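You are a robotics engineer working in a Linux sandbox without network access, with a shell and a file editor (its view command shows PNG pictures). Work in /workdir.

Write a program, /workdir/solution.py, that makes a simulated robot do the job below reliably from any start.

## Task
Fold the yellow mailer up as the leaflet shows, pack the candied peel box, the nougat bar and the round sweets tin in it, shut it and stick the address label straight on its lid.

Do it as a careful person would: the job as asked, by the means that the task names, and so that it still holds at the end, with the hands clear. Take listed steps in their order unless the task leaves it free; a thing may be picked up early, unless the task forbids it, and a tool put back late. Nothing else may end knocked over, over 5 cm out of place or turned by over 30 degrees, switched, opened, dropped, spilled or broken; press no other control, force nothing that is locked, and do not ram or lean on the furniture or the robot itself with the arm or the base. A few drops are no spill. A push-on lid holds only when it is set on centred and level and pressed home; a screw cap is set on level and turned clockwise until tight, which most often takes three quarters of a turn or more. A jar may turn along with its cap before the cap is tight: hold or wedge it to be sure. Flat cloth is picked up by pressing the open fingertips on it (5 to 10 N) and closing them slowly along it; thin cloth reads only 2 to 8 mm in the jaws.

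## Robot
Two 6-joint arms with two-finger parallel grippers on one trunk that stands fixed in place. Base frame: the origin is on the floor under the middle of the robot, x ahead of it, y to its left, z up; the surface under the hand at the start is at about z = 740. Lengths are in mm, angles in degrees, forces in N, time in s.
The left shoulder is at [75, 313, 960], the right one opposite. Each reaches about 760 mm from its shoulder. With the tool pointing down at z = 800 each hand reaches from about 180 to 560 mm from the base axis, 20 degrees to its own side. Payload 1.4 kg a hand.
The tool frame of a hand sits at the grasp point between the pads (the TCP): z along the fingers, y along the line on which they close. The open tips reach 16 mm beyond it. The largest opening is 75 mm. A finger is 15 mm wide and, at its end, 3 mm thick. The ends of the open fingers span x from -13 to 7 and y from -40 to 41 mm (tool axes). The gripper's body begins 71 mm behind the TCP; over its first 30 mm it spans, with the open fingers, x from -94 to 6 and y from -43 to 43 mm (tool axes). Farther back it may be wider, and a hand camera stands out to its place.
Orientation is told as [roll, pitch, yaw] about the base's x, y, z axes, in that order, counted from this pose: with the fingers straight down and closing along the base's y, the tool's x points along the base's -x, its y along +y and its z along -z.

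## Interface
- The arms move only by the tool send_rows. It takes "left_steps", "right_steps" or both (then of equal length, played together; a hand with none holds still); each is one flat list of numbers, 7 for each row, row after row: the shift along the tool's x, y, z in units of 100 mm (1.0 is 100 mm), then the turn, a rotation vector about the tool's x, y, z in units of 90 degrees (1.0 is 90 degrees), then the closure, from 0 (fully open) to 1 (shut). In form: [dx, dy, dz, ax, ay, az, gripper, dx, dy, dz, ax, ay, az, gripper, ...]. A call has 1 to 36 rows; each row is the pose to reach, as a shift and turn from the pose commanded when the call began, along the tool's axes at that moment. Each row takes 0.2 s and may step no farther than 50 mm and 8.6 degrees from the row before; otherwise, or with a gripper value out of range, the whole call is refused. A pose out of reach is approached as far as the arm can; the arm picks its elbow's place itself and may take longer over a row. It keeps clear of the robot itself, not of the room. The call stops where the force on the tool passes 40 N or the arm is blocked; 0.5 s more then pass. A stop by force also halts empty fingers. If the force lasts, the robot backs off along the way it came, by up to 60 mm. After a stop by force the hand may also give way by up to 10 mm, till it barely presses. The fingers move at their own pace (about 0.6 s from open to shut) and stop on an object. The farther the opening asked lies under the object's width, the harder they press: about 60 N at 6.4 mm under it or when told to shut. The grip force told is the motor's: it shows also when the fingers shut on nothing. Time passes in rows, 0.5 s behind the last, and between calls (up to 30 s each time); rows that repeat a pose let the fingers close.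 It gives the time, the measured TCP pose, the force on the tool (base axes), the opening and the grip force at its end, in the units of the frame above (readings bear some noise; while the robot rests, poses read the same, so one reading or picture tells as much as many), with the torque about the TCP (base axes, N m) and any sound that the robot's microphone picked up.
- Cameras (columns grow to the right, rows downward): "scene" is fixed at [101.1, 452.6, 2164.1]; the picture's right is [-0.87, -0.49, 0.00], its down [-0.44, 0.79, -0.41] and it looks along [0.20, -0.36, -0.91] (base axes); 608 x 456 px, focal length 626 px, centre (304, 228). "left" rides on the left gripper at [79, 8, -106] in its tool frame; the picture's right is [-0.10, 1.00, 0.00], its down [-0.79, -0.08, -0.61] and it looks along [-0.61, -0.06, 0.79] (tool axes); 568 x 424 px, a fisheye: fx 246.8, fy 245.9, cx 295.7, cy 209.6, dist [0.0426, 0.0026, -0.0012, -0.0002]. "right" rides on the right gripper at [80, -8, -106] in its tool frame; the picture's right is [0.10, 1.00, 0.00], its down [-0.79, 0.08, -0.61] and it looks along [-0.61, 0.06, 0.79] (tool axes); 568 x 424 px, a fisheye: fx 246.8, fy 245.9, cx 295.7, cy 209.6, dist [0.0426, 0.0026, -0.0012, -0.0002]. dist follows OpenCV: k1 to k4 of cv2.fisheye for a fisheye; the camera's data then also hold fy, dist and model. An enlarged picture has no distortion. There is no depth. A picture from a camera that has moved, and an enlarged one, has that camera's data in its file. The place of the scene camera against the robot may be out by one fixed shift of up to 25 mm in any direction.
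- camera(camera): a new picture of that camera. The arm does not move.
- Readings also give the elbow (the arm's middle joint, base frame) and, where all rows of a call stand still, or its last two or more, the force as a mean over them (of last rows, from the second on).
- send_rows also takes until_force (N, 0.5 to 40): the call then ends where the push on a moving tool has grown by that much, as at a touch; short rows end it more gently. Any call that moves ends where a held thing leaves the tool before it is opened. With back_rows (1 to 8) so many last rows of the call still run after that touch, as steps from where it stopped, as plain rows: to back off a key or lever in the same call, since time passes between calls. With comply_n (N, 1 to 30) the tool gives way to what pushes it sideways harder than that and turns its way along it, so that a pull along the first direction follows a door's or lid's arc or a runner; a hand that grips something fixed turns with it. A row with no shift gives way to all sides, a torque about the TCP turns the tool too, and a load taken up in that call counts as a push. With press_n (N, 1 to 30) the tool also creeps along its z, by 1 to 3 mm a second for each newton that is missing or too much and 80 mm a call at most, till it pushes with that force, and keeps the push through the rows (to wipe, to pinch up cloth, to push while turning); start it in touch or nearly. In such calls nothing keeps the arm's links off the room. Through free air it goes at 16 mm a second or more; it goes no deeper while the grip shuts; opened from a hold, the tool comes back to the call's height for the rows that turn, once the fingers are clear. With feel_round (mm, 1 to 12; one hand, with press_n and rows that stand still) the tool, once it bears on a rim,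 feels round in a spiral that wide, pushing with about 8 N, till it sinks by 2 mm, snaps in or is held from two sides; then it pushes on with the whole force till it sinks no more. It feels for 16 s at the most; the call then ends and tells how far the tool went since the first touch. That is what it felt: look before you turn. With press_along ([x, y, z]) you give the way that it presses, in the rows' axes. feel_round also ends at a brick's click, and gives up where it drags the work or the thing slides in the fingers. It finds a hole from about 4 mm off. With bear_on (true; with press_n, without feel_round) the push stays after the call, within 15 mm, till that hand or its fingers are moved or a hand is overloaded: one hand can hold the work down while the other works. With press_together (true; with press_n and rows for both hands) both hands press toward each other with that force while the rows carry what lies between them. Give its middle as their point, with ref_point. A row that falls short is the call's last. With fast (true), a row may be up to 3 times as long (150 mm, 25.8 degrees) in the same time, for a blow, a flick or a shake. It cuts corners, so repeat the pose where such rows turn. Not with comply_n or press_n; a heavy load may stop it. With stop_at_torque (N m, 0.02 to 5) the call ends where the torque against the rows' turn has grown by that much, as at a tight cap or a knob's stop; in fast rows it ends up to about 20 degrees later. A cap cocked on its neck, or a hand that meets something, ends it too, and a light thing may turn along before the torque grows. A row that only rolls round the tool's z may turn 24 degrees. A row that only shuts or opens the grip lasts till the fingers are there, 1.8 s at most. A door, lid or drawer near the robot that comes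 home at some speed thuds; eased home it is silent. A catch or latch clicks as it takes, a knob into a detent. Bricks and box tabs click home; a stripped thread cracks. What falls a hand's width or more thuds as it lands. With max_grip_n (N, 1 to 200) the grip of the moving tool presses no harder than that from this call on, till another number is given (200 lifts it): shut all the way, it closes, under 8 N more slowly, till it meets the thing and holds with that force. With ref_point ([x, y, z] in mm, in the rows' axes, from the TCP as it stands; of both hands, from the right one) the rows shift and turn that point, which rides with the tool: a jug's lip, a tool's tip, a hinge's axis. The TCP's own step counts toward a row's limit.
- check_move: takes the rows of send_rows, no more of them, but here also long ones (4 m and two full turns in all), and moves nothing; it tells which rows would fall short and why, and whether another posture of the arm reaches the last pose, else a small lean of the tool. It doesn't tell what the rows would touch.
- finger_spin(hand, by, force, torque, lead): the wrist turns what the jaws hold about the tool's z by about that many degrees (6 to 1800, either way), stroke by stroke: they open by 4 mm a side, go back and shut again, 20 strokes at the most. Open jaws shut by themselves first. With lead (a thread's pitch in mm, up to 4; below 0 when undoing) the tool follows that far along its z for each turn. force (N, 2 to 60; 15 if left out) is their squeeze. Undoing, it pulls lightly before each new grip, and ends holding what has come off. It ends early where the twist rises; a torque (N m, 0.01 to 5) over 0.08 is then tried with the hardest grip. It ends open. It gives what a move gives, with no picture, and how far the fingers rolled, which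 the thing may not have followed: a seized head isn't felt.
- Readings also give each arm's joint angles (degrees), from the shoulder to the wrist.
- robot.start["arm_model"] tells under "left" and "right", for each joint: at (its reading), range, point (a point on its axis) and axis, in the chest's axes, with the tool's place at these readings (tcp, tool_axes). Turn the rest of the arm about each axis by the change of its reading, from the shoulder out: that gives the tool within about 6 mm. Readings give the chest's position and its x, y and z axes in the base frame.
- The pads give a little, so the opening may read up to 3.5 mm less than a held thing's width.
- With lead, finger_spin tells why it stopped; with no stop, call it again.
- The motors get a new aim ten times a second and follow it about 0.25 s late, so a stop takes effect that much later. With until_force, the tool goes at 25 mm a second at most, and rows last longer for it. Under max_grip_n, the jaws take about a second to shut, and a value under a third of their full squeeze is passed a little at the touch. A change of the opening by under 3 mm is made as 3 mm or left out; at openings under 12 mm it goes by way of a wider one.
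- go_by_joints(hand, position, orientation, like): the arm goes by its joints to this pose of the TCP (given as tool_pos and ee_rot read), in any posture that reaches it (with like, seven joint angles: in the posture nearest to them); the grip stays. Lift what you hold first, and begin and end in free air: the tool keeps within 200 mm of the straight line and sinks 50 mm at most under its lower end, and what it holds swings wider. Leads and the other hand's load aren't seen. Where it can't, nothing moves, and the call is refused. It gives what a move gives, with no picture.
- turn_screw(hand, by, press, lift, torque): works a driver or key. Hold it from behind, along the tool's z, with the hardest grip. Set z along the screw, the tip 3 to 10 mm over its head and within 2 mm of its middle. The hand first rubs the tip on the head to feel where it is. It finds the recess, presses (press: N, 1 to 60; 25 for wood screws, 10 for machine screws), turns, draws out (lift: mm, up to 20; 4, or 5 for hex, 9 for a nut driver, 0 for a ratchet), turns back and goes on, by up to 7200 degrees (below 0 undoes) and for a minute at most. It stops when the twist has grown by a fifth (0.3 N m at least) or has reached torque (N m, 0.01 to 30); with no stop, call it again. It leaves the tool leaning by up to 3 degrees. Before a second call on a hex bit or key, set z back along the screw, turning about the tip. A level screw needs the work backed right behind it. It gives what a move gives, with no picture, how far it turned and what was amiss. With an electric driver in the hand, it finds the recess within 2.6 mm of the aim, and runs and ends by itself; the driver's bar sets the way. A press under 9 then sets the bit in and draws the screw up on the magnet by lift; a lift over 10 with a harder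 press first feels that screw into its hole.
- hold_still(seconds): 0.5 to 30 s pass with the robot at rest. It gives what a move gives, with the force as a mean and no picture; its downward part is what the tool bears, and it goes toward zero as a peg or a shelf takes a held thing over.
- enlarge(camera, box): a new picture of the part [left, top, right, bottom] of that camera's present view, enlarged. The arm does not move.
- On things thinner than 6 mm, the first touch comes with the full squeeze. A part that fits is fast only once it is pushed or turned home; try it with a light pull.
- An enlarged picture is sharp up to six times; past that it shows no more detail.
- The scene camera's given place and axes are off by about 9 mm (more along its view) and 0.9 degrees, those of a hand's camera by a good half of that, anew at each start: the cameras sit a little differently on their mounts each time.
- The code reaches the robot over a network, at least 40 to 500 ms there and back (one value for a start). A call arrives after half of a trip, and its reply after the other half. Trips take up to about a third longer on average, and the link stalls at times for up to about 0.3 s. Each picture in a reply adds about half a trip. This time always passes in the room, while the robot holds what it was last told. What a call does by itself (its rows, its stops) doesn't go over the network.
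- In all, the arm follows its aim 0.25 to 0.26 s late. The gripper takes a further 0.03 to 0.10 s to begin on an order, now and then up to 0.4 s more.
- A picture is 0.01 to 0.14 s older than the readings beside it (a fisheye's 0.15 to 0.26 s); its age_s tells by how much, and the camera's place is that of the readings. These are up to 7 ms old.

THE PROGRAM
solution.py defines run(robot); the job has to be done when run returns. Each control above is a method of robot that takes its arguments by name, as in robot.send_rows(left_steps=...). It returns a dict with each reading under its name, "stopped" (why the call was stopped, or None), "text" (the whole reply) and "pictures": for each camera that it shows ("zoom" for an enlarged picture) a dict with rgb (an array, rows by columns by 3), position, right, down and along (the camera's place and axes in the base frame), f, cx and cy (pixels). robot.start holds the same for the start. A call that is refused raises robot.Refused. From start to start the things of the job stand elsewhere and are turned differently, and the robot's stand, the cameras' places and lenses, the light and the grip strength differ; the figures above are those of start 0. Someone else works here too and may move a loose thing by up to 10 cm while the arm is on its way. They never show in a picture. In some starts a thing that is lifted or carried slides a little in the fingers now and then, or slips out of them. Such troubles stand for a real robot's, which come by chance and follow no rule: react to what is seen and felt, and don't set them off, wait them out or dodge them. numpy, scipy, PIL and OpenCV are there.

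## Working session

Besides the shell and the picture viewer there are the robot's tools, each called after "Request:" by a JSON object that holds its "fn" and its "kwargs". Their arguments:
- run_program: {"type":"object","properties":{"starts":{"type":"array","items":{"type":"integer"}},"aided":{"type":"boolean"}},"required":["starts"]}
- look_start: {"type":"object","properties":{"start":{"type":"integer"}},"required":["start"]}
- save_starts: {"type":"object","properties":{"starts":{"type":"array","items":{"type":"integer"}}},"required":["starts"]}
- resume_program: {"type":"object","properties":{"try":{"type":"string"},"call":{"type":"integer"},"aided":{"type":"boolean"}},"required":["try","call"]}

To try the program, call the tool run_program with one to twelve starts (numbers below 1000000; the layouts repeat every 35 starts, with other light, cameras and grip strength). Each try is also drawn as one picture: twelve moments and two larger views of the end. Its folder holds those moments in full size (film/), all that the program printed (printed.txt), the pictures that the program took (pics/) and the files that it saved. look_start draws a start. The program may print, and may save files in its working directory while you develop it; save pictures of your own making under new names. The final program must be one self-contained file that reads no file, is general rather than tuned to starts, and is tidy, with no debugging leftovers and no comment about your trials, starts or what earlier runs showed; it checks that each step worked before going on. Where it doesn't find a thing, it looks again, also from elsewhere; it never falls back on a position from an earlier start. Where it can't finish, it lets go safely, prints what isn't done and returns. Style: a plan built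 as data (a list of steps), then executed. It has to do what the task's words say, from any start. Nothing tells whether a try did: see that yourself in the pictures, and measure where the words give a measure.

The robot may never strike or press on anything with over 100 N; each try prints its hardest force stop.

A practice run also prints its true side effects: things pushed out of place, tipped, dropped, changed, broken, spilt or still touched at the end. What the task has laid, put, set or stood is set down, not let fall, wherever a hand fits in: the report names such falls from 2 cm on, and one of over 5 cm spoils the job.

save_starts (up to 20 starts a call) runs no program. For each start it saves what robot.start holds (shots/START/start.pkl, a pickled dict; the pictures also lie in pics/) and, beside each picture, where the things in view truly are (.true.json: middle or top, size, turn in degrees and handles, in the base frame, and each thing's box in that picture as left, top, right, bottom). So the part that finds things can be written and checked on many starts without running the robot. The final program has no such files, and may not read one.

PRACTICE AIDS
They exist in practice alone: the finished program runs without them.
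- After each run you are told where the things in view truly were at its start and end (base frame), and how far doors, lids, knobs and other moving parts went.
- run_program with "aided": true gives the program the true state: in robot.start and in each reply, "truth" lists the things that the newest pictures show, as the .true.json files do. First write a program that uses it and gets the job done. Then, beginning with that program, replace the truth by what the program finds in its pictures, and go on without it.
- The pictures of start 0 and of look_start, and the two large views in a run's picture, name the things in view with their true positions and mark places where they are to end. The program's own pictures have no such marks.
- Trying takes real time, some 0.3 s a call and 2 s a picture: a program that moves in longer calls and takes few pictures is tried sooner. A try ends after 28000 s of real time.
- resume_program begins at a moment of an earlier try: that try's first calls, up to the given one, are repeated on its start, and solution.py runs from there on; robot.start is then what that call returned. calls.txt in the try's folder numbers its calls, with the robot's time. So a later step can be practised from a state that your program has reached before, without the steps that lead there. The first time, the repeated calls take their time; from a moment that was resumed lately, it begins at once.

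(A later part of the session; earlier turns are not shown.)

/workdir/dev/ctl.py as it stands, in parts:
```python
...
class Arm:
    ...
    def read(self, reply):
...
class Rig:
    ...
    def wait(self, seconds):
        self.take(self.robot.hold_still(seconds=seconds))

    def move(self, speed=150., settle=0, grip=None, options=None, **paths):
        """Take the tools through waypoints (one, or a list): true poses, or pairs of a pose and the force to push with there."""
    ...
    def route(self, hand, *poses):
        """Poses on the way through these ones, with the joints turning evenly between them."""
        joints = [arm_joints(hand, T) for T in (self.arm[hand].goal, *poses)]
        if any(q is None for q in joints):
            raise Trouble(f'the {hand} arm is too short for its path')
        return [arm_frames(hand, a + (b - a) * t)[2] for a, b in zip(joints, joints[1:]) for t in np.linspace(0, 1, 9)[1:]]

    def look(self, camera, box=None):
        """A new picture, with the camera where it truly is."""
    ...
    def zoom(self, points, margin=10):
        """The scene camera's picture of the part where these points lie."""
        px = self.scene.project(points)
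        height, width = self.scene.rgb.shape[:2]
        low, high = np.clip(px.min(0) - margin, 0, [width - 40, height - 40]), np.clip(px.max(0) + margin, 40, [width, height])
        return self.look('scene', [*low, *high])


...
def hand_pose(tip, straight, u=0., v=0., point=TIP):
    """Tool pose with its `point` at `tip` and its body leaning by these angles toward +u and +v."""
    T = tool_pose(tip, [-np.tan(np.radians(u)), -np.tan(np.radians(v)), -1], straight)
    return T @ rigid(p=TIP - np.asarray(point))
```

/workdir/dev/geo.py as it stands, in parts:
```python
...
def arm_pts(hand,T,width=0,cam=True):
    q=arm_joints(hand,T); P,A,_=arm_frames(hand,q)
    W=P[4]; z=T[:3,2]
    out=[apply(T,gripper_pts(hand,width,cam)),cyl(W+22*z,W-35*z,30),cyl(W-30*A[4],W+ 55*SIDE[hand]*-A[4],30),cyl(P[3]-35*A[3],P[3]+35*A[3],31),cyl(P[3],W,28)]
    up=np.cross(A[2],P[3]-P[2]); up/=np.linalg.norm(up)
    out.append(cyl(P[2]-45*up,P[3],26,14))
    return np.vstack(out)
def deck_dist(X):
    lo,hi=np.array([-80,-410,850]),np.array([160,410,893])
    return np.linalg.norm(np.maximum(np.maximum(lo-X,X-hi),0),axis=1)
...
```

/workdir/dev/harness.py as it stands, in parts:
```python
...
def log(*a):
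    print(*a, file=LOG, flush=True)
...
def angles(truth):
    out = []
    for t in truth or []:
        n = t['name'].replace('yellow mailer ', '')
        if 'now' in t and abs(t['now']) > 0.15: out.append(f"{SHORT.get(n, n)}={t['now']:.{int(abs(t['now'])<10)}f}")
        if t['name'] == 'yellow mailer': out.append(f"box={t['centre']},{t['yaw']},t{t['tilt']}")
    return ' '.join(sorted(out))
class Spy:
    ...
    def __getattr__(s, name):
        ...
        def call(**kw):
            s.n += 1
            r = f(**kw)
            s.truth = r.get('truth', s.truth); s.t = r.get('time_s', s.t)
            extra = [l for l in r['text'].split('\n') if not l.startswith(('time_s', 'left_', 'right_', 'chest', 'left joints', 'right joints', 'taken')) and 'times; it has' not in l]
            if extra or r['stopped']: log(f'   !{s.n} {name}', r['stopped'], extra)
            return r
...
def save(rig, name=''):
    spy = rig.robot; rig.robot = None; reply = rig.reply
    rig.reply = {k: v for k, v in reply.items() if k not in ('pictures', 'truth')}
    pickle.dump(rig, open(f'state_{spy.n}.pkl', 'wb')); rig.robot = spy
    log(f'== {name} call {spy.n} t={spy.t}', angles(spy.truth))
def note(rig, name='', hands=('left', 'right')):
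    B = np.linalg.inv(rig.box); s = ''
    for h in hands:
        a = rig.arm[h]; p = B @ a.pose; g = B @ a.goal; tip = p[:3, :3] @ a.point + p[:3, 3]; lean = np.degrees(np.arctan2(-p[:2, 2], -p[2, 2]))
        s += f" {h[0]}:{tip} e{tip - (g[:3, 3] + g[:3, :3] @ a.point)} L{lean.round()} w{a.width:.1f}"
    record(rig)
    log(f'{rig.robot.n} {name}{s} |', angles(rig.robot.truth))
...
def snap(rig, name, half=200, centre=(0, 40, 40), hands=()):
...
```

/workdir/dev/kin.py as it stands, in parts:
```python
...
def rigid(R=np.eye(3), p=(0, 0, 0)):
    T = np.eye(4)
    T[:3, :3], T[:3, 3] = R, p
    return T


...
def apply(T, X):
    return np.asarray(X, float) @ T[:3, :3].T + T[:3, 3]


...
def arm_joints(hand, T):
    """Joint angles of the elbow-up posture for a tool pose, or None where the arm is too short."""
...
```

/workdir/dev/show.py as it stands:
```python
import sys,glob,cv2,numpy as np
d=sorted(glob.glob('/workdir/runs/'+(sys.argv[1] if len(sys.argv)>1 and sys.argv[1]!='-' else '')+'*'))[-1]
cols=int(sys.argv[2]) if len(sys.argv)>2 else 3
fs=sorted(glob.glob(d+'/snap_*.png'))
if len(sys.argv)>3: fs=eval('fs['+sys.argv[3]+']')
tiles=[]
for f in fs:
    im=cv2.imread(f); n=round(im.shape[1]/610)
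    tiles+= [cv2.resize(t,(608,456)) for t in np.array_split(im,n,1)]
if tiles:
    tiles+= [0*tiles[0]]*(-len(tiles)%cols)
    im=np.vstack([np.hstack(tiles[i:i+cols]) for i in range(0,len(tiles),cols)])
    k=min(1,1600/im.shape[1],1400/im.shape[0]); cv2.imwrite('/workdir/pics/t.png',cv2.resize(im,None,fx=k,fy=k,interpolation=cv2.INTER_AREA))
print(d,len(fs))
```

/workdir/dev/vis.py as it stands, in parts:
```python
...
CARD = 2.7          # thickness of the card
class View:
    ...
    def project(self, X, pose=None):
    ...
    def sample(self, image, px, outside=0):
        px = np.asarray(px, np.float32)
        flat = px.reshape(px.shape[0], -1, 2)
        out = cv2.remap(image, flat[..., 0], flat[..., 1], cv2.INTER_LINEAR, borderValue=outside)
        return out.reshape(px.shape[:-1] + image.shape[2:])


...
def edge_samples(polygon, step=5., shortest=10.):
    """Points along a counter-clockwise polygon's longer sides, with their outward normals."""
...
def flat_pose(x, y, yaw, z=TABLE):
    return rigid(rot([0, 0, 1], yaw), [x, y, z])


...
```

View /workdir/pics/t.png

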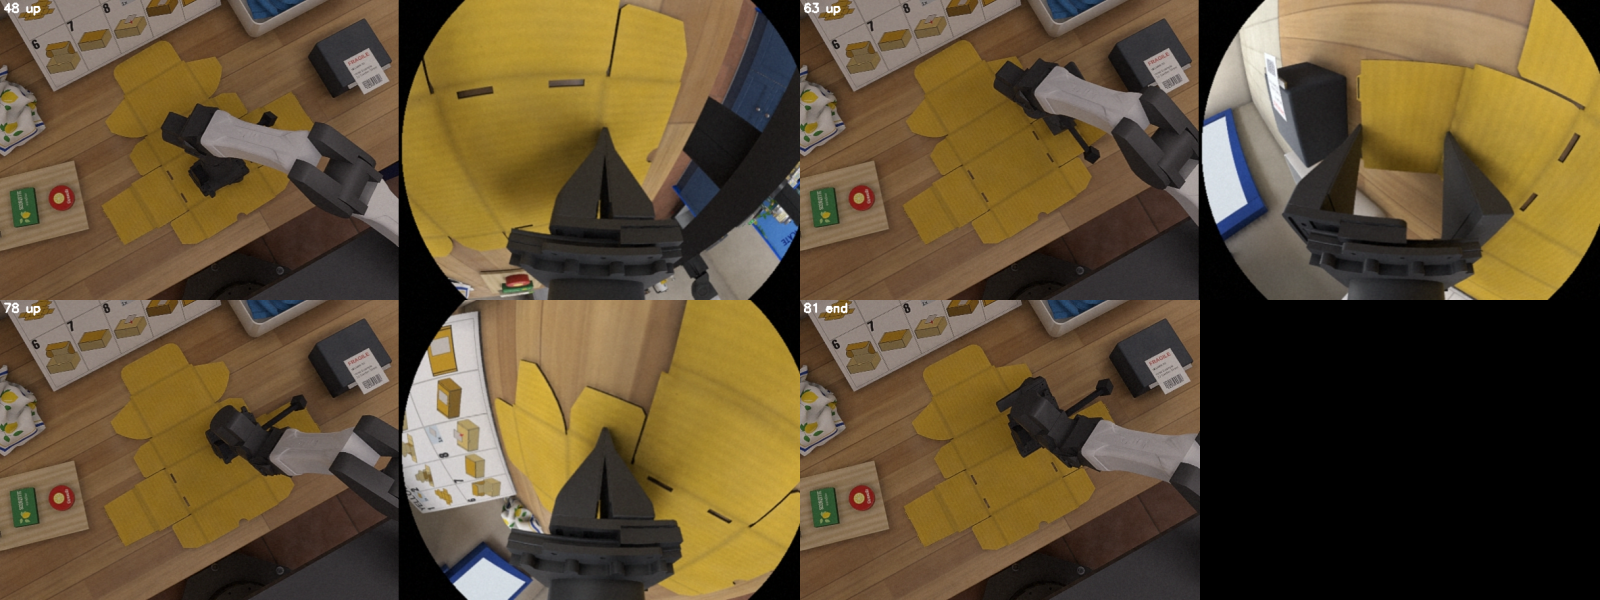

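```bash
cd /workdir; cat > dev/mailer.py <<'E'
from ctl import *


def rectangle(u0, u1, v0, v1):
    return np.array([(u0, v0), (u1, v0), (u1, v1), (u0, v1)], float)


def panel_table():
    """Each panel's parent, a point on its crease, the crease's axis and its outline, all as the blank lies flat."""
    ear = np.array([(84.9, 56.5), (130.5, 56.5), (134.4, 60.5), (134.4, 108.5), (109.5, 122.8), (84.9, 124.5)])
    wing = np.array([(76.6, 129), (88, 130.5), (99, 135), (110, 142), (125, 156), (140, 173), (140, 201.5), (76.6, 223.5)])
    tuck = np.array([(-71.8, 229.6), (71.8, 229.6), (71.8, 274), (69, 286), (61, 293.5), (49, 296), (-49, 296), (-61, 293.5), (-69, 286), (-71.8, 274)])
    table = {'base': (None, (0, 0), (1, 0, 0), rectangle(-88.3, 88.3, -54, 54)),
             'F': ('base', (0, -54), (-1, 0, 0), np.array([(-84.9, -126.3), (-11, -126.3), (0, -115.5), (11, -126.3), (84.9, -126.3), (84.9, -54), (-84.9, -54)])),
             'B': ('base', (0, 54), (1, 0, 0), rectangle(-84.9, 84.9, 54, 127)),
             'lid': ('B', (0, 127), (1, 0, 0), rectangle(-76.6, 76.6, 127, 229.6)),
             'tuck': ('lid', (0, 229.6), (1, 0, 0), tuck)}
    for s, n in ((1, 'r'), (-1, 'l')):
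        for name, parent, u, outline in [('fe', 'F', 84.9, ear * [1, -1]), ('be', 'B', 84.9, ear), ('W', 'lid', 76.6, wing),
                                         ('O', 'base', 88.3, rectangle(88.3, 161.3, -54.8, 54.8)),
                                         ('T', n + 'O', 161.3, rectangle(161.3, 168.2, -51, 51)),
                                         ('I', n + 'T', 168.2, np.array([(168.2, -51), (238, -48), (238, 48), (168.2, 51)]))]:
            table[n + name] = (parent, (s * u, 0), (0, -s, 0), outline * [s, 1])
    return table


PANELS = panel_table()


def panel_frames(angles):
    """For each panel, the motion that takes it from the flat blank to its folded place."""
    frames = {None: np.eye(4)}
    for name, (parent, point, axis, _) in PANELS.items():
        R = cv2.Rodrigues(np.radians(angles.get(name, 0.)) * np.array(axis, float))[0]
        point = np.array([*point, CARD / 2])
        frames[name] = frames[parent] @ rigid(R, point - R @ point)
    return frames


def rim_samples():
    out = {}
    for name, (_, _, _, outline) in PANELS.items():
        if cv2.contourArea(outline.astype(np.float32), True) < 0:
            outline = outline[::-1]
        p, n, _ = edge_samples(outline, 5., 6.5) if name[1:] != 'T' else (np.zeros((0, 2)),) * 3
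        keep = ~((np.abs(p[:, 0]) > 237) & (np.abs(np.abs(p[:, 1]) - 28) < 13))
        out[name] = np.c_[p, np.full(len(p), 2.)][keep], np.c_[-n[:, 1], n[:, 0], np.zeros(len(p))][keep]
    return out


RIMS = rim_samples()


class Mailer:
    """Where the mailer stands and how far each crease is folded: x, y, yaw and an angle for each panel."""

    def __init__(self, pose):
        self.state = {'x': pose[0, 3], 'y': pose[1, 3], 'yaw': np.degrees(np.arctan2(pose[1, 0], pose[0, 0]))}

    @property
    def pose(self):
        return flat_pose(self.state['x'], self.state['y'], self.state['yaw'])

    @staticmethod
    def frames(state):
        pose = flat_pose(state['x'], state['y'], state['yaw'])
        return {name: pose @ T for name, T in panel_frames(state).items() if name}

    def corners(self, state):
        return [apply(T, np.c_[PANELS[name][3], np.full(len(PANELS[name][3]), 2.)]) for name, T in self.frames(state).items()]

    def silhouette(self, view, state, scale=1.):
        corners = self.corners(state)
        px = np.round(((view.project(np.vstack(corners)) + 0.5) * scale - 0.5) * 16).astype(np.int32)
        mask = np.zeros((np.array(view.bright.shape) * scale).astype(int), np.uint8)
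        for outline in np.split(px, np.cumsum([len(c) for c in corners])[:-1]):
            cv2.fillPoly(mask, [outline], 1, shift=4)
        return mask

    def rim(self, state):
        frames = self.frames(state)
        return (np.vstack([apply(frames[name], p) for name, (p, _) in RIMS.items()]),
                np.vstack([d @ frames[name][:3, :3].T for name, (_, d) in RIMS.items()]))

    def search(self, view, votes, spans, rounds=2):
        """Try each free value in turn over its span, for the silhouette that covers the yellow best."""
        small = cv2.resize(votes, None, fx=0.5, fy=0.5, interpolation=cv2.INTER_AREA)
        start = dict(self.state)
        for k in range(rounds):
            for name, span in spans.items():
                values = self.state.get(name, 0.) + np.linspace(-span, span, 13) / (1 + 2 * k)
                scores = [np.sum(small[:m.shape[0], :m.shape[1]] * m) - 6 * ((x - start.get(name, 0.)) / span) ** 2 for x in values
                          for m in [self.silhouette(view, {**self.state, name: x}, 0.5)]]
                self.state[name] = values[np.argmax(scores)]

    def refine(self, view, votes, spans, reaches=(8, 4, 2)):
        """Lay the silhouette's rim on the yellow's edges; tells how many of its points in sight were met, and of how many."""
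        names, start = list(spans), dict(self.state)
        usual, spread = np.array([start.get(n, 0.) for n in names]), np.array([spans[n] for n in names], float)
        for reach in reaches:
            X, D = self.rim(self.state)
            px = view.project(X)
            along = view.project(X + D) - px
            n = np.c_[along[:, 1], -along[:, 0]] / (np.linalg.norm(along, axis=1, keepdims=True) + 1e-9)
            mask = self.silhouette(view, self.state).astype(np.float32)
            cover = view.sample(mask, px[:, None] + np.array([-7, -3, 3, 7])[None, :, None] * n[:, None])
            side = cover[:, :2].mean(1) - cover[:, 2:].mean(1)
            n *= np.sign(side)[:, None]
            ts = np.arange(-reach - 3, reach + 3.01, 0.5)
            line = px[:, None] + ts[None, :, None] * n[:, None]
            y, known = view.sample(view.yellow, line), view.sample(votes, line) != 0
            drop = y[:, 4:-8] - y[:, 8:-4]
            k = np.argmax(drop, 1).clip(1, drop.shape[1] - 2)
            a, b, c = (drop[np.arange(len(k)), k + i] for i in (-1, 0, 1))
            edge = px + (ts[k + 6] + 0.5 * np.clip((a - c) / (2 * np.minimum(a - 2 * b + c, -1e-6)), -1, 1))[:, None] * n
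            sight = (np.abs(side) > 0.9) & known[:, 0] & known[:, -1]
            ok = sight & (b > 0.12) & (b >= np.maximum(a, c))

            def errors(x):
                at = view.project(self.rim({**start, **dict(zip(names, usual + spread * x))})[0][ok])
                return np.r_[np.sum((at - edge[ok]) * n[ok], 1), x * 0.7]
            now = (np.array([self.state.get(n, 0.) for n in names]) - usual) / spread
            fit = least_squares(errors, now, loss='cauchy', f_scale=reach / 3, max_nfev=5, diff_step=None)
            self.state.update(zip(names, usual + spread * fit.x))
        return int(np.sum(np.abs(fit.fun[:ok.sum()]) < 1.2)), int(sight.sum())


def yellow_votes(view, split):
    """For each pixel: 1 where the card is, -1 where the table is, 0 for what may hide the card (dark, white or grey)."""
    smooth = cv2.GaussianBlur(view.rgb.astype(np.float32), (0, 0), 1.2)
    total = smooth.sum(2) + 30
    warm = (smooth[..., 0] - smooth[..., 2]) / total
    return np.where(view.yellow > split[0], 1, np.where((warm > split[1]) & (view.bright > split[2]), -1, 0)).astype(np.float32)


def colour_split(view, mailer):
    """Limits between the card, the table and the robot, from a picture in which the mailer's place is known."""
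    mask = mailer.silhouette(view, mailer.state)
    inside = cv2.erode(mask, np.ones((7, 7))) > 0
    around = (cv2.dilate(mask, np.ones((31, 31))) > 0) & (cv2.dilate(mask, np.ones((9, 9))) == 0)
    r, g, b = np.median(view.rgb[around].astype(float), 0)
    return (np.median(view.yellow[inside]) + np.median(view.yellow[around])) / 2, 0.62 * (r - b) / (r + g + b + 30), 0.35 * r


def locate(rig, **spans):
    """Look where the mailer is now; `spans` tells which creases may have moved, and how far."""
    box = rig.mailer
    view = rig.zoom(np.vstack(box.corners(box.state)), 14)
    votes = yellow_votes(view, rig.split)
    spans = {'x': 18, 'y': 18, 'yaw': 9, **spans}
    box.search(view, votes, spans)
    met, seen = box.refine(view, votes, spans)
    rig.box, rig.view, rig.votes = box.pose, view, votes
    return met, seen
E
cat >> dev/harness.py <<'E'
def overlay(rig, name='', hands=()):
    import cv2
    v, m = rig.view, rig.mailer
    im = np.ascontiguousarray(v.rgb[:, :, ::-1]).copy()
    for c in m.corners(m.state): cv2.polylines(im, [np.round(v.project(c) * 16).astype(np.int32)], True, (255, 60, 0), 1, cv2.LINE_AA, 4)
    im = np.hstack([cv2.resize(im, (608, 456))] + [cv2.resize(rig.look(h).rgb[:, :, ::-1], (611, 456)) for h in hands])
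    cv2.putText(im, f'{rig.robot.n} {name}', (5, 18), 0, .6, (255, 255, 255), 2)
    cv2.imwrite(f'snap_{rig.robot.n:04d}.png', im)
def seen(rig, name='', pic=True, hands=(), **spans):
    from mailer import locate
    t = time.process_time(); q = locate(rig, **spans); s = rig.mailer.state
    log(f'{rig.robot.n} SEE {name} {q} {time.process_time()-t:.1f}s', ' '.join(f'{k}={s[k]:.1f}' for k in ['x', 'y', 'yaw', *spans]), '|', angles(rig.robot.truth))
    if pic: overlay(rig, name, hands)
def attach(rig):
    from mailer import Mailer, colour_split
    from kin import apply
    rig.mailer = Mailer(rig.box)
    rig.split = colour_split(rig.zoom(np.vstack(rig.mailer.corners(rig.mailer.state)), 14), rig.mailer); log('split', rig.split)
E
cat > solution.py <<'E'
import sys; sys.path.insert(0,'/workdir/dev')
from mailer import *
from harness import *
def peel(rig,h,pivot,out,straight,G,D,P,top=33,share=.3,steps=(2,6,15)):
    B=rig.box; arm=rig.arm[h]; out=np.array(out,float); W=lambda f: B[:3,:3]@np.array(f,float)
    y=np.cross([0,0,-1],straight); point=np.array([0,-38.7*np.sign(y@out),16]); arm.point=point
    pose=lambda lean,z=CARD: B@hand_pose([*pivot,z],straight,*(-lean*out[:2]),point)
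    log('--- peel',pivot,G,D,P)
    rig.move(200,0,grip={h:0},**{h:rig.route(h,pose(-2,70))})
    rig.reach(80,1.,**{h:pose(-2,10)})
    arm.point=point*[1,1-2*share,1]
    rig.move(30,2,**{h:[(pose(-2),W([0,0,-2])),(pose(-2),W([0,0,-D*.7]))]}); arm.point=point; note(rig,'down',[h])
    f=W([0,0,-D])-P*W(out); arm.point=point*[1,1-2*share,1]
    rig.move(30,5,grip={h:1},options={'max_grip_n':G},**{h:[(pose(-2),f)]}); arm.point=point; note(rig,'shut',[h])
    for a in (*steps,top):
        if arm.width<60: break
        rig.move(40,1,**{h:[(pose(a),f)]}); note(rig,f'lean {a}',[h]); last=a
    ok=arm.width>=60
    rig.move(40,2,grip={h:0},**{h:[(arm.goal,W([0,0,-D]))]})
    rig.move(80,0,**{h:[arm.goal,rigid(p=[0,0,60])@arm.goal]})
    return ok
def run(robot):
    rig=start(robot,Rig,('007',35))
    try:
        attach(rig); seen(rig,'first')
        for G,D in ((6,18),(10,22),(15,25)):
            ok=peel(rig,'right',(40,-52),(0,-1,0),(1,0,0),G,D,2,28); seen(rig,'F',F=25)
            if ok: break
        for G,D in ((6,18),(10,22),(15,25)):
            ok=peel(rig,'right',(105,50),(0,1,0),(1,0,0),G,D,2,38); seen(rig,'B',F=10,B=25)
            if ok: break
        save(rig)
    except Exception:
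        log(traceback.format_exc())
E
```

```text
(no output)
```

Request:
{"fn": "resume_program", "kwargs": {"try": "007_start14", "call": 35, "aided": true}}

```text
start 14: the program ran to its end; ended at 173 s after 55 calls; force stops 0; side effects: none; picture: runs/023_start14/film.png
truly, at the start (base frame, mm): yellow mailer middle [435.0, -54.0, 741.0], turned -87.0 degrees; candied peel box middle [536.0, 330.0, 757.0], turned -19.0 degrees; yellow mailer inside top [439.0, -54.0, 743.0], turned -87.0 degrees; nougat bar middle [556.0, 408.0, 757.0], turned -12.0 degrees; round sweets tin middle [516.0, 253.0, 757.0], turned -15.0 degrees; address label middle [438.0, -421.0, 815.0], turned -90.0 degrees; yellow mailer right front ear middle [352.0, -168.0, 741.0], turned to -0.0 degrees (shut 90.0, open 0.0); yellow mailer front wall middle [345.0, -59.0, 741.0], turned to 0.0 degrees (shut 90.0, open 0.0); yellow mailer right outer wall middle [442.0, -179.0, 741.0], turned to -0.0 degrees (shut 90.0, open 0.0); yellow mailer right wall top middle [444.0, -219.0, 741.0], turned to 0.0 degrees (shut 90.0, open 0.0); yellow mailer left front ear middle [340.0, 50.0, 741.0], turned to -0.0 degrees (shut 90.0, open 0.0); yellow mailer right inner wall middle [446.0, -258.0, 741.0], turned to 0.0 degrees (shut 90.0, open 0.0); yellow mailer right back ear middle [530.0, -158.0, 741.0], turned to 0.0 degrees (shut 90.0, open 0.0); yellow mailer back wall middle [525.0, -49.0, 741.0], turned to -0.0 degrees (shut 90.0, open 0.0); yellow mailer left outer wall middle [428.0, 70.0, 741.0], turned to -0.0 degrees (shut 90.0, open 0.0); yellow mailer left wall top middle [426.0, 110.0, 741.0], turned to 0.0 degrees (shut 90.0, open 0.0)
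truly, at the end (base frame, mm): yellow mailer middle [435.0, -55.0, 750.0], turned -87.0 degrees; candied peel box middle [536.0, 330.0, 757.0], turned -19.0 degrees; yellow mailer inside top [440.0, -54.0, 751.0], turned -87.0 degrees; nougat bar middle [556.0, 408.0, 757.0], turned -12.0 degrees; round sweets tin middle [516.0, 253.0, 757.0], turned -15.0 degrees; address label middle [438.0, -421.0, 815.0], turned -90.0 degrees; yellow mailer right back ear middle [530.0, -158.0, 742.0], turned to 0.0 degrees (shut 90.0, open 0.0); yellow mailer right outer wall middle [443.0, -179.0, 750.0], turned to -0.0 degrees (shut 90.0, open 0.0); yellow mailer right wall top middle [445.0, -219.0, 750.0], turned to 0.2 degrees (shut 90.0, open 0.0); yellow mailer right lid wing middle [620.0, -148.0, 742.0], turned to 0.1 degrees (shut 90.0, open 0.0); yellow mailer back wall middle [525.0, -49.0, 742.0], turned to 9.4 degrees (shut 90.0, open 0.0); yellow mailer right inner wall middle [448.0, -258.0, 750.0], turned to 0.0 degrees (shut 90.0, open 0.0); yellow mailer right front ear middle [355.0, -169.0, 768.0], turned to 0.8 degrees (shut 90.0, open 0.0); yellow mailer lid middle [614.0, -44.0, 742.0], turned to -1.4 degrees (shut 90.0, open 0.0); yellow mailer front wall middle [347.0, -60.0, 768.0], turned to 7.3 degrees (shut 90.0, open 0.0); yellow mailer left back ear middle [517.0, 59.0, 742.0], turned to -0.0 degrees (shut 90.0, open 0.0)
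truly, parts that move: yellow mailer right front ear turns from 90 (shut) to 0 (open) degrees: -0 at the start, -0 to 0.8 on the way, 0.8 at the end; yellow mailer front wall turns from 90 (shut) to 0 (open) degrees: 0 at the start, 0 to 29.2 on the way, 7.3 at the end; yellow mailer right outer wall turns from 90 (shut) to 0 (open) degrees: -0 at the start, -0 to 1.4 on the way, -0 at the end; yellow mailer right wall top turns from 90 (shut) to 0 (open) degrees: 0 at the start, 0 to 0.2 on the way, 0.2 at the end; yellow mailer left front ear turns from 90 (shut) to 0 (open) degrees: -0 at the start, -0 to -0 on the way, 0 at the end; yellow mailer right inner wall turns from 90 (shut) to 0 (open) degrees: 0 at the start, 0 to 0 on the way, 0 at the end; yellow mailer right back ear turns from 90 (shut) to 0 (open) degrees: 0 at the start, 0 to 9.8 on the way, 0 at the end; yellow mailer back wall turns from 90 (shut) to 0 (open) degrees: -0 at the start, -0 to 37.6 on the way, 9.4 at the end
```

```bash
cd /workdir; cat $(ls -d runs/* | tail -1)/log.txt; python3 dev/show.py - 3
```

```text
split (np.float32(0.48985335), np.float64(0.12258555133079849), np.float64(36.4))
37 SEE first (232, 281) 0.1s x=427.5 y=-57.4 yaw=-87.5 | box=[435.0, -54.0, 741.0],-87.0,t0
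--- peel (40, -52) 6 18 2
42 down r:[ 40.7 -54.9   1.9] e[ 0.7 -2.9 -0.8] L[-0. -1.] w74.9 | box=[435.0, -54.0, 742.0],-87.0,t0
43 shut r:[ 40.9 -53.2   2.6] e[ 0.9 -1.2 -0.1] L[-0. -2.] w70.6 | box=[435.0, -54.0, 742.0],-87.0,t0
44 lean 2 r:[ 40.8 -53.5   1.1] e[ 0.8 -1.5 -1.6] L[-1.  3.] w70.2 | F=3.9 box=[435.0, -54.0, 742.0],-87.0,t0
45 lean 6 r:[ 40.9 -53.1   1.2] e[ 0.9 -1.1 -1.5] L[-1.  6.] w70.2 | F=7.5 box=[435.0, -54.0, 742.0],-87.0,t0
46 lean 15 r:[ 40.8 -52.    0.8] e[ 0.8  0.  -1.9] L[-1. 15.] w70.2 | F=16 box=[435.0, -54.0, 741.0],-87.0,t0
47 lean 28 r:[ 41.1 -50.8  -0.5] e[ 1.1  1.2 -3.2] L[-1. 28.] w69.8 | F=29 box=[435.0, -54.0, 741.0],-87.0,t0
50 SEE F (211, 257) 0.1s x=427.5 y=-57.1 yaw=-87.5 F=6.3 | F=7.1 box=[435.0, -54.0, 742.0],-87.0,t0
--- peel (105, 50) 6 18 2
56 down r:[103.7  50.3  -0. ] e[-1.3  0.3 -2.7] L[0. 2.] w74.9 | F=7.2 box=[435.0, -54.0, 742.0],-87.0,t0
57 shut r:[103.5  48.6  -0. ] e[-1.5 -1.4 -2.7] L[0. 2.] w71.8 | F=7.2 box=[435.0, -54.0, 742.0],-87.0,t0
58 lean 2 r:[103.9  48.5  -0.1] e[-1.1 -1.5 -2.8] L[ 0. -1.] w71.8 | B=3.5 F=7.2 box=[435.0, -54.0, 742.0],-87.0,t0 rbe=1.9
59 lean 6 r:[103.6  47.8  -0.2] e[-1.4 -2.2 -2.9] L[-0. -5.] w71.8 | B=7.3 F=7.2 box=[435.0, -54.0, 742.0],-87.0,t0 rbe=4.5
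60 lean 15 r:[104.2  39.   -2.3] e[ -0.8 -11.   -5. ] L[  0. -13.] w53.8 | B=0.4 F=7.2 box=[435.0, -54.0, 742.0],-87.0,t0 lid=-0.6 rbe=1.2
63 SEE B (178, 214) 0.1s x=428.0 y=-57.3 yaw=-87.4 F=7.0 B=0.1 | B=0.3 F=7.2 box=[435.0, -54.0, 742.0],-87.0,t0 lid=-0.6 rbe=1.2 tuck flap=0.3
--- peel (105, 50) 10 22 2
69 down r:[102.6  52.2  -0.2] e[-2.4  2.2 -2.9] L[1. 2.] w74.9 | F=7.2 box=[435.0, -54.0, 742.0],-87.0,t0 tuck flap=0.3
70 shut r:[102.5  49.6  -0.4] e[-2.5 -0.4 -3.1] L[1. 2.] w70.2 | F=7.2 box=[436.0, -54.0, 742.0],-87.0,t0 tuck flap=0.3
71 lean 2 r:[102.7  49.1  -0.6] e[-2.3 -0.9 -3.3] L[ 1. -2.] w70.2 | B=3.8 F=7.2 box=[436.0, -54.0, 742.0],-87.0,t0 lid=-1.8 rbe=3.0 tuck flap=0.3
72 lean 6 r:[102.7  48.9  -0.8] e[-2.3 -1.1 -3.5] L[ 1. -6.] w67.9 | B=7.3 F=7.2 box=[435.0, -54.0, 742.0],-87.0,t0 lid=-1.6 rT=0.2 rbe=3.9 tuck flap=0.3
73 lean 15 r:[102.9  37.8  -3.9] e[ -2.1 -12.2  -6.6] L[  1. -13.] w46.0 | F=7.2 box=[436.0, -54.0, 742.0],-87.0,t0 lid=0.4 rT=0.2 rbe=0.6
76 SEE B (180, 211) 0.1s x=428.0 y=-57.6 yaw=-87.4 F=7.5 B=0.7 | F=7.2 box=[436.0, -55.0, 742.0],-87.0,t0 lid=0.4 rT=0.2 rbe=0.6 tuck flap=0.2
--- peel (105, 50) 15 25 2
82 down r:[104.5  47.7  -0.9] e[-0.5 -2.3 -3.6] L[0. 3.] w74.9 | F=7.2 box=[435.0, -55.0, 742.0],-87.0,t0 lid=0.4 rT=0.2 tuck flap=0.2
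83 shut r:[104.8  45.7  -2.6] e[-0.2 -4.3 -5.3] L[0. 3.] w74.1 | B=0.2 F=7.2 box=[435.0, -55.0, 742.0],-87.0,t0 lid=0.4 rT=0.2 rbe=0.2 tuck flap=0.2
84 lean 2 r:[105.1  46.1  -1.4] e[ 0.1 -3.9 -4.1] L[ 1. -1.] w73.7 | B=3.8 F=7.2 box=[435.0, -55.0, 742.0],-87.0,t0 lid=0.4 rT=0.2 rbe=2.5 tuck flap=0.2
85 lean 6 r:[105.3  44.2  -2.1] e[ 0.3 -5.8 -4.8] L[ 1. -5.] w73.7 | B=7.3 F=7.2 box=[435.0, -55.0, 742.0],-87.0,t0 lid=0.4 rT=0.2 rbe=5.0 tuck flap=0.2
86 lean 15 r:[105.6  41.8  -2.6] e[ 0.6 -8.2 -5.3] L[  1. -13.] w73.3 | B=16 F=7.2 box=[435.0, -55.0, 742.0],-87.0,t0 lid=0.4 rT=0.2 rbe=9.6 tuck flap=0.2
87 lean 38 r:[105.1  42.2  -6.9] e[ 0.1 -7.8 -9.6] L[  2. -36.] w65.5 | B=38 F=7.3 box=[435.0, -55.0, 744.0],-87.0,t1 lid=0.4 rO=1.4 rT=0.2 rbe=9.8 rfe=0.8 tuck flap=0.2
90 SEE B (171, 235) 0.1s x=428.4 y=-57.8 yaw=-87.4 F=17.6 B=-0.7 | B=9.4 F=7.3 box=[435.0, -55.0, 750.0],-87.0,t9 lid=-1.4 rT=0.2 rfe=0.8
==  call 90 t=172.0 B=9.4 F=7.3 box=[435.0, -55.0, 750.0],-87.0,t9 lid=-1.4 rT=0.2 rfe=0.8
/workdir/runs/023_start14 5
```

```bash
cd /workdir
cat > solution.py <<'E'
import sys; sys.path.insert(0,'/workdir/dev')
from mailer import *
from harness import *
def run(robot):
    rig=start(robot,Rig,('023',90))
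    try:
        B=rig.box; W=lambda f: B[:3,:3]@np.array(f,float); R=rig.arm['right']; L=rig.arm['left']
        R.point=np.array([0,15.,16]); L.point=np.array([6,0,16.])
        P=lambda v,z,lean: B@hand_pose([50,v,z],[1,0,0],15,lean,R.point)
        arc=lambda f,r=58: P(-54-r*np.cos(np.radians(f)),r*np.sin(np.radians(f))+1.5,np.interp(f,[0,60,100,140],[-22,-22,-12,0]))
        H=lambda z: B@hand_pose([-60,22,z],[-1,0,0],-35,0,L.point)
        rig.move(200,0,grip={'right':.6},options={'max_grip_n':200},right=rig.route('right',P(-150,90,-22)))
        rig.move(200,0,grip={'left':.35},left=rig.route('left',H(60)))
        rig.move(80,0,right=[P(-145,6,-22),P(-114,6,-22)]); note(rig,'under')
        rig.move(50,0,left=[H(2),(H(2),W([0,0,-16]))]); snap(rig,'hold',half=260)
        at=8
        for top,dwell in ((60,0),(90,0),(115,0),(143,1),(143,20)):
            rig.move(60,2,right=[arc(f) for f in np.r_[at:top:10,top]]); note(rig,f'to {top}')
            if dwell: rig.wait(dwell)
            if dwell==1: snap(rig,'top',half=260)
            at=top*.2
            rig.move(70,2,right=[arc(f) for f in np.r_[top:at:-10,at]]); rig.wait(1); note(rig,f'back')
        snap(rig,'end',half=260)
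        save(rig)
    except Exception:
        log(traceback.format_exc())
E
```

```text
(no output)
```

Request:
{"fn": "resume_program", "kwargs": {"try": "023_start14", "call": 90, "aided": true}}

```text
start 14: the program ran to its end; ended at 248 s after 24 calls; force stops 1, the hardest at 40 N; side effects: parcel is still touched; picture: runs/024_start14/film.png
truly, at the start (base frame, mm): yellow mailer middle [435.0, -54.0, 741.0], turned -87.0 degrees; candied peel box middle [536.0, 330.0, 757.0], turned -19.0 degrees; yellow mailer inside top [439.0, -54.0, 743.0], turned -87.0 degrees; nougat bar middle [556.0, 408.0, 757.0], turned -12.0 degrees; round sweets tin middle [516.0, 253.0, 757.0], turned -15.0 degrees; address label middle [438.0, -421.0, 815.0], turned -90.0 degrees; yellow mailer right front ear middle [352.0, -168.0, 741.0], turned to -0.0 degrees (shut 90.0, open 0.0); yellow mailer front wall middle [345.0, -59.0, 741.0], turned to 0.0 degrees (shut 90.0, open 0.0); yellow mailer right outer wall middle [442.0, -179.0, 741.0], turned to -0.0 degrees (shut 90.0, open 0.0); yellow mailer right wall top middle [444.0, -219.0, 741.0], turned to 0.0 degrees (shut 90.0, open 0.0); yellow mailer left front ear middle [340.0, 50.0, 741.0], turned to -0.0 degrees (shut 90.0, open 0.0); yellow mailer right inner wall middle [446.0, -258.0, 741.0], turned to 0.0 degrees (shut 90.0, open 0.0); yellow mailer right back ear middle [530.0, -158.0, 741.0], turned to 0.0 degrees (shut 90.0, open 0.0); yellow mailer back wall middle [525.0, -49.0, 741.0], turned to -0.0 degrees (shut 90.0, open 0.0); yellow mailer left outer wall middle [428.0, 70.0, 741.0], turned to -0.0 degrees (shut 90.0, open 0.0); yellow mailer left wall top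 middle [426.0, 110.0, 741.0], turned to 0.0 degrees (shut 90.0, open 0.0)
truly, at the end (base frame, mm): yellow mailer middle [441.0, -57.0, 741.0], turned -83.0 degrees; candied peel box middle [536.0, 330.0, 757.0], turned -19.0 degrees; yellow mailer inside top [445.0, -57.0, 743.0], turned -83.0 degrees; nougat bar middle [556.0, 408.0, 757.0], turned -12.0 degrees; round sweets tin middle [516.0, 253.0, 757.0], turned -15.0 degrees; address label middle [438.0, -421.0, 815.0], turned -90.0 degrees; yellow mailer left outer wall middle [426.0, 67.0, 742.0], turned to 0.0 degrees (shut 90.0, open 0.0); yellow mailer front wall middle [352.0, -69.0, 746.0], turned to 7.0 degrees (shut 90.0, open 0.0); yellow mailer right front ear middle [367.0, -177.0, 746.0], turned to 0.7 degrees (shut 90.0, open 0.0); yellow mailer left back ear middle [515.0, 62.0, 747.0], turned to -0.0 degrees (shut 90.0, open 0.0); yellow mailer left wall top middle [421.0, 106.0, 742.0], turned to -0.0 degrees (shut 90.0, open 0.0); yellow mailer back wall middle [531.0, -46.0, 748.0], turned to 9.7 degrees (shut 90.0, open 0.0); yellow mailer left front ear middle [339.0, 40.0, 746.0], turned to -0.0 degrees (shut 90.0, open 0.0); yellow mailer left inner wall middle [416.0, 145.0, 742.0], turned to -0.0 degrees (shut 90.0, open 0.0); yellow mailer right outer wall middle [457.0, -181.0, 741.0], turned to -0.0 degrees (shut 90.0, open 0.0); yellow mailer right wall top middle [462.0, -221.0, 742.0], turned to 0.2 degrees (shut 90.0, open 0.0)
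truly, parts that move: yellow mailer right front ear turns from 90 (shut) to 0 (open) degrees: -0 at the start, -0 to 0.8 on the way, 0.7 at the end; yellow mailer front wall turns from 90 (shut) to 0 (open) degrees: 0 at the start, 0 to 29.2 on the way, 7 at the end; yellow mailer right outer wall turns from 90 (shut) to 0 (open) degrees: -0 at the start, -0 to 1.4 on the way, -0 at the end; yellow mailer right wall top turns from 90 (shut) to 0 (open) degrees: 0 at the start, 0 to 0.2 on the way, 0.2 at the end; yellow mailer left front ear turns from 90 (shut) to 0 (open) degrees: -0 at the start, -0 to -0 on the way, -0 at the end; yellow mailer right inner wall turns from 90 (shut) to 0 (open) degrees: 0 at the start, 0 to 0 on the way, 0 at the end; yellow mailer right back ear turns from 90 (shut) to 0 (open) degrees: 0 at the start, 0 to 9.8 on the way, 0 at the end; yellow mailer back wall turns from 90 (shut) to 0 (open) degrees: -0 at the start, -0 to 37.6 on the way, 9.7 at the end
```

```bash
cd /workdir; cat $(ls -d runs/* | tail -1)/log.txt; python3 dev/show.py - 3
```

```text
   !93 send_rows stopped in row 8 (right hand): the force on the tool passed its limit at 40 N (the readings are from after the stop); the commanded pose is now the measured one ['stops so far: 1, the hardest at 40 N', 'stopped in row 8 (right hand): the force on the tool passed its limit at 40 N (the readings are from after the stop); the commanded pose is now the measured one']
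93 under l:[-54.3  22.7  66.2] e[5.7 0.7 6.2] L[-36.  -1.] w49.1 r:[  57.5 -150.2    4.5] e[0. 0. 0.] L[ 13. -20.] w30.0 | B=9.4 F=7.1 box=[435.0, -55.0, 741.0],-87.0,t0 rfe=0.8
   !94 send_rows None ['stops so far: 1, the hardest at 40 N']
95 hold l:[-66.   10.7  -0.4] e[ -6.  -11.3  -2.4] L[-34.   1.] w48.8 r:[  57.5 -150.2    4.5] e[-0. -0.  0.] L[ 13. -20.] w30.0 | B=9.4 F=7.1 box=[435.0, -55.0, 741.0],-87.0,t0 rfe=0.8
   !96 send_rows None ['stops so far: 1, the hardest at 40 N']
96 to 60 l:[-65.5  12.   -0.5] e[ -5.5 -10.   -2.5] L[-34.   1.] w48.8 r:[ 49.6 -85.   52.7] e[-0.4 -2.   0.9] L[ 15. -22.] w30.0 | B=9.7 F=9.3 box=[441.0, -57.0, 741.0],-83.0,t0 rT=0.2 rfe=0.8
   !97 send_rows None ['stops so far: 1, the hardest at 40 N']
   !98 hold_still None ['stops so far: 1, the hardest at 40 N']
98 back l:[-65.5  12.   -0.5] e[ -5.5 -10.   -2.5] L[-34.   1.] w48.8 r:[  53.7 -113.    12.1] e[ 3.7 -2.2 -1.4] L[ 14. -22.] w30.0 | B=9.7 F=4.3 box=[441.0, -57.0, 741.0],-83.0,t0 rT=0.2 rfe=0.8
   !99 send_rows None ['stops so far: 1, the hardest at 40 N']
99 to 90 l:[-65.5  12.   -0.6] e[ -5.5 -10.   -2.6] L[-34.   1.] w48.8 r:[ 51.4 -57.1  57.5] e[ 1.4 -3.1 -2. ] L[ 15. -15.] w30.0 | B=9.7 F=7.2 box=[441.0, -57.0, 741.0],-83.0,t0 rT=0.2 rfe=0.8
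   !100 send_rows None ['stops so far: 1, the hardest at 40 N']
   !101 hold_still None ['stops so far: 1, the hardest at 40 N']
101 back l:[-65.5  12.   -0.6] e[ -5.5 -10.   -2.6] L[-34.   1.] w48.8 r:[  53.5 -110.2   16.9] e[ 3.5 -1.  -2.5] L[ 14. -22.] w30.0 | B=9.7 F=7.0 box=[441.0, -57.0, 741.0],-83.0,t0 rT=0.2 rfe=0.8
   !102 send_rows None ['stops so far: 1, the hardest at 40 N']
102 to 115 l:[-65.5  12.   -0.6] e[ -5.5 -10.   -2.6] L[-34.   1.] w48.8 r:[ 51.2 -32.3  53.1] e[ 1.2 -2.9 -1. ] L[15. -8.] w30.0 | B=9.7 F=7.0 box=[441.0, -57.0, 741.0],-83.0,t0 rT=0.2 rfe=0.8
   !103 send_rows None ['stops so far: 1, the hardest at 40 N']
   !104 hold_still None ['stops so far: 1, the hardest at 40 N']
104 back l:[-65.5  12.1  -0.6] e[-5.5 -9.9 -2.6] L[-34.   1.] w48.8 r:[  53.  -108.4   22.7] e[ 3.  -1.  -1.4] L[ 14. -22.] w30.0 | B=9.7 F=7.0 box=[441.0, -57.0, 741.0],-83.0,t0 rT=0.2 rfe=0.8
   !105 send_rows None ['stops so far: 1, the hardest at 40 N']
105 to 143 l:[-65.4  12.   -0.6] e[ -5.4 -10.   -2.6] L[-34.   1.] w48.8 r:[51.4 -9.9 35.9] e[ 1.4 -2.2 -0.5] L[15. -0.] w30.0 | B=9.7 F=7.0 box=[441.0, -57.0, 741.0],-83.0,t0 rT=0.2 rfe=0.8
   !106 hold_still None ['stops so far: 1, the hardest at 40 N']
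107 top l:[-65.4  12.   -0.6] e[ -5.4 -10.   -2.6] L[-34.   1.] w48.8 r:[ 51.5 -10.1  35.9] e[ 1.5 -2.4 -0.5] L[15. -0.] w30.0 | B=9.7 F=7.0 box=[441.0, -57.0, 741.0],-83.0,t0 rT=0.2 rfe=0.8
   !108 send_rows None ['stops so far: 1, the hardest at 40 N']
   !109 hold_still None ['stops so far: 1, the hardest at 40 N']
109 back l:[-65.4  12.   -0.6] e[ -5.4 -10.   -2.6] L[-34.   1.] w48.8 r:[  52.5 -106.3   27.9] e[ 2.5 -1.4 -1.4] L[ 14. -22.] w30.0 | B=9.7 F=7.0 box=[441.0, -57.0, 741.0],-83.0,t0 rT=0.2 rfe=0.8
   !110 send_rows None ['stops so far: 1, the hardest at 40 N']
110 to 143 l:[-65.4  12.   -0.6] e[ -5.4 -10.   -2.6] L[-34.   1.] w48.8 r:[50.9 -9.6 35.6] e[ 0.9 -1.9 -0.8] L[15. -0.] w30.0 | B=9.7 F=7.0 box=[441.0, -57.0, 741.0],-83.0,t0 rT=0.2 rfe=0.8
   !111 hold_still None ['stops so far: 1, the hardest at 40 N']
   !112 send_rows None ['stops so far: 1, the hardest at 40 N']
   !113 hold_still None ['stops so far: 1, the hardest at 40 N']
113 back l:[-65.3  12.1  -0.6] e[-5.3 -9.9 -2.6] L[-34.   1.] w48.8 r:[  52.9 -105.2   27.8] e[ 2.9 -0.3 -1.4] L[ 14. -22.] w30.0 | B=9.7 F=7.0 box=[441.0, -57.0, 741.0],-83.0,t0 rT=0.2 rfe=0.7
114 end l:[-65.3  12.1  -0.6] e[-5.3 -9.9 -2.6] L[-34.   1.] w48.8 r:[  52.9 -105.2   27.8] e[ 2.9 -0.3 -1.4] L[ 14. -22.] w30.0 | B=9.7 F=7.0 box=[441.0, -57.0, 741.0],-83.0,t0 rT=0.2 rfe=0.7
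==  call 114 t=247.0 B=9.7 F=7.0 box=[441.0, -57.0, 741.0],-83.0,t0 rT=0.2 rfe=0.7
/workdir/runs/024_start14 3
```

```bash
cd /workdir; sed -i "s/and 'times; it has' not in l\]/and 'times; it has' not in l and not l.startswith(('stops so far', 'stopped in row'))]/" dev/harness.py; python3 - <<'E'
import sys; sys.path.insert(0,'dev')
from plan import *
B=flat_pose(428,-57,-87.4)
for v,z in ((-150,90),(-145,6),(-114,6)):
    T=B@hand_pose([50,v,z],[1,0,0],15,-22,[0,15,16]); X=arm_pts('right',T,30); d=deck_dist(X)
    print(arm_joints('right',T),T[:3,3],d.min(),X[d.argmin()],X[:,2].min())
E
sed -n 1,6p runs/024_start14/calls.txt | cut -c1-200; grep -n "^93\|^92" runs/024_start14/calls.txt | cut -c1-600; python3 dev/show.py - 3
```

```text
[ 48.   -2.4 141.9  15.1  95.1 -48.5] [ 288.7 -117.2  850. ] 57.07511502032976 [213.6 -43.8 912.7] 827.8345525576327
[ 47.2  16.5 148.3 -10.3  94.8 -49.2] [ 293.7 -117.   766. ] 46.515260285039425 [ 203.1 -112.2  910.4] 743.8345525576327
[ 42.6  19.9 142.8  -8.4  92.8 -53.4] [ 324.6 -115.6  766. ] 75.40707588517076 [ 231.2 -112.9  917.7] 743.8345525576327
1 3.0 s send_rows
2 3.4 s camera
3 4.2 s enlarge
4 8.7 s send_rows
5 9.1 s camera
6 9.7 s enlarge
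92:92 179.0 s send_rows
93:93 181.5 s send_rows
/workdir/runs/024_start14 3
```

View /workdir/pics/t.png

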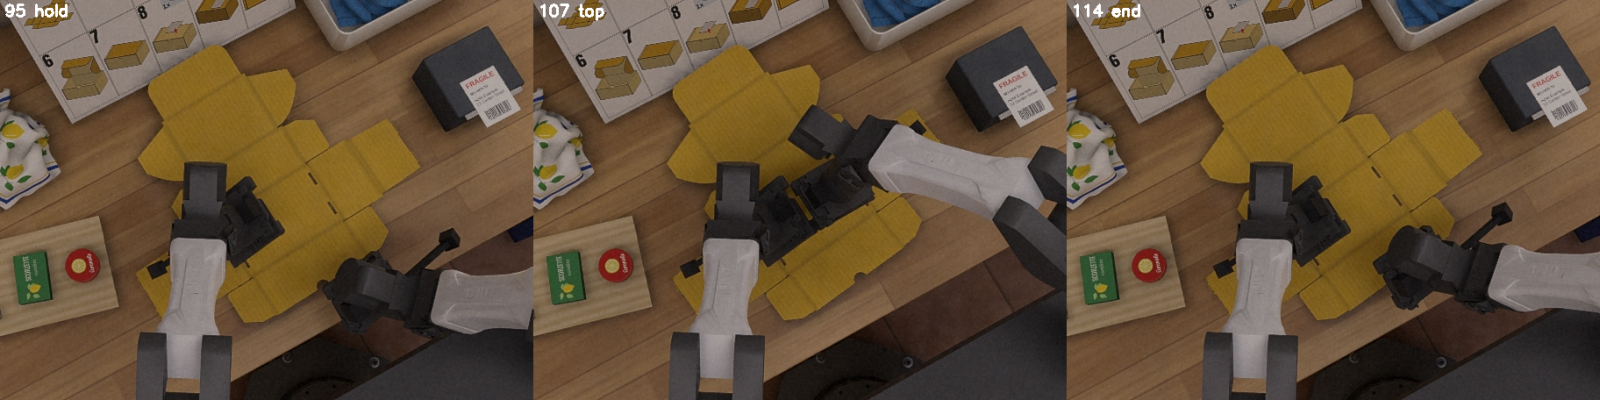

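```bash
cd /workdir; python3 - <<'E'
s=open('dev/harness.py').read()
s=s.replace("L{lean.round()} w{a.width:.1f}\"","L{lean.round()} w{a.width:.1f} f{np.linalg.norm(rig.reply[h + '_force']):.0f}\"")
open('dev/harness.py','w').write(s)
E
cat > solution.py <<'E'
import sys; sys.path.insert(0,'/workdir/dev')
from mailer import *
from harness import *
def run(robot):
    rig=start(robot,Rig,('023',90))
    try:
        B=rig.box; W=lambda f: B[:3,:3]@np.array(f,float); R=rig.arm['right']; L=rig.arm['left']
        R.point=np.array([0,15.,16]); L.point=np.array([6,0,16.])
        P=lambda v,z,lean,side=0: B@hand_pose([60,v,z],[1,0,0],side,lean,R.point)
        def arc(f,r=58,push=0):
            c,s=np.cos(np.radians(f)),np.sin(np.radians(f))
            return P(-54-r*c,r*s+1.5,np.interp(f,[0,60,100,140],[-22,-22,-12,0]),np.interp(f,[30,100],[0,25])),W([0,push*s,push*c])
        H=lambda z: B@hand_pose([-60,22,z],[-1,0,0],-35,0,L.point)
        rig.move(200,0,grip={'right':.6},options={'max_grip_n':200},right=rig.route('right',P(-150,90,-22)))
        rig.move(200,0,grip={'left':.35},left=rig.route('left',H(60)))
        rig.reach(80,left=H(20)); note(rig,'hover',['left'])
        rig.move(40,0,left=[H(1),(H(1),W([0,0,-16]))]); note(rig,'hold',['left'])
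        rig.reach(60,right=P(-134,12,-22)); note(rig,'near',['right'])
        rig.move(30,0,right=[(P(-133,1,-22),W([0,0,-1]))]); note(rig,'down',['right'])
        rig.move(30,2,right=[(P(-120,1,-22),W([0,3,0]))]); note(rig,'under',['right'])
        rig.move(40,0,right=[arc(f,r,2) for f,r in ((8,62),(16,61),(24,60))]); note(rig,'24',['right'])
        at=30
        for top,dwell in ((60,0),(90,0),(115,0),(143,1),(143,20)):
            rig.move(60,2,right=[arc(f,58,2.5) for f in np.r_[at:top:10,top]]); note(rig,f'to {top}',['right'])
            if dwell: rig.wait(dwell)
            if dwell==1: snap(rig,'top',half=260)
            at=top*.2
            rig.move(70,2,right=[arc(f,66) for f in np.r_[top:at:-10,at]]); rig.wait(1); note(rig,f'back',['right'])
        snap(rig,'end',half=260)
        save(rig)
    except Exception:
        log(traceback.format_exc())
E
```

```text
(no output)
```

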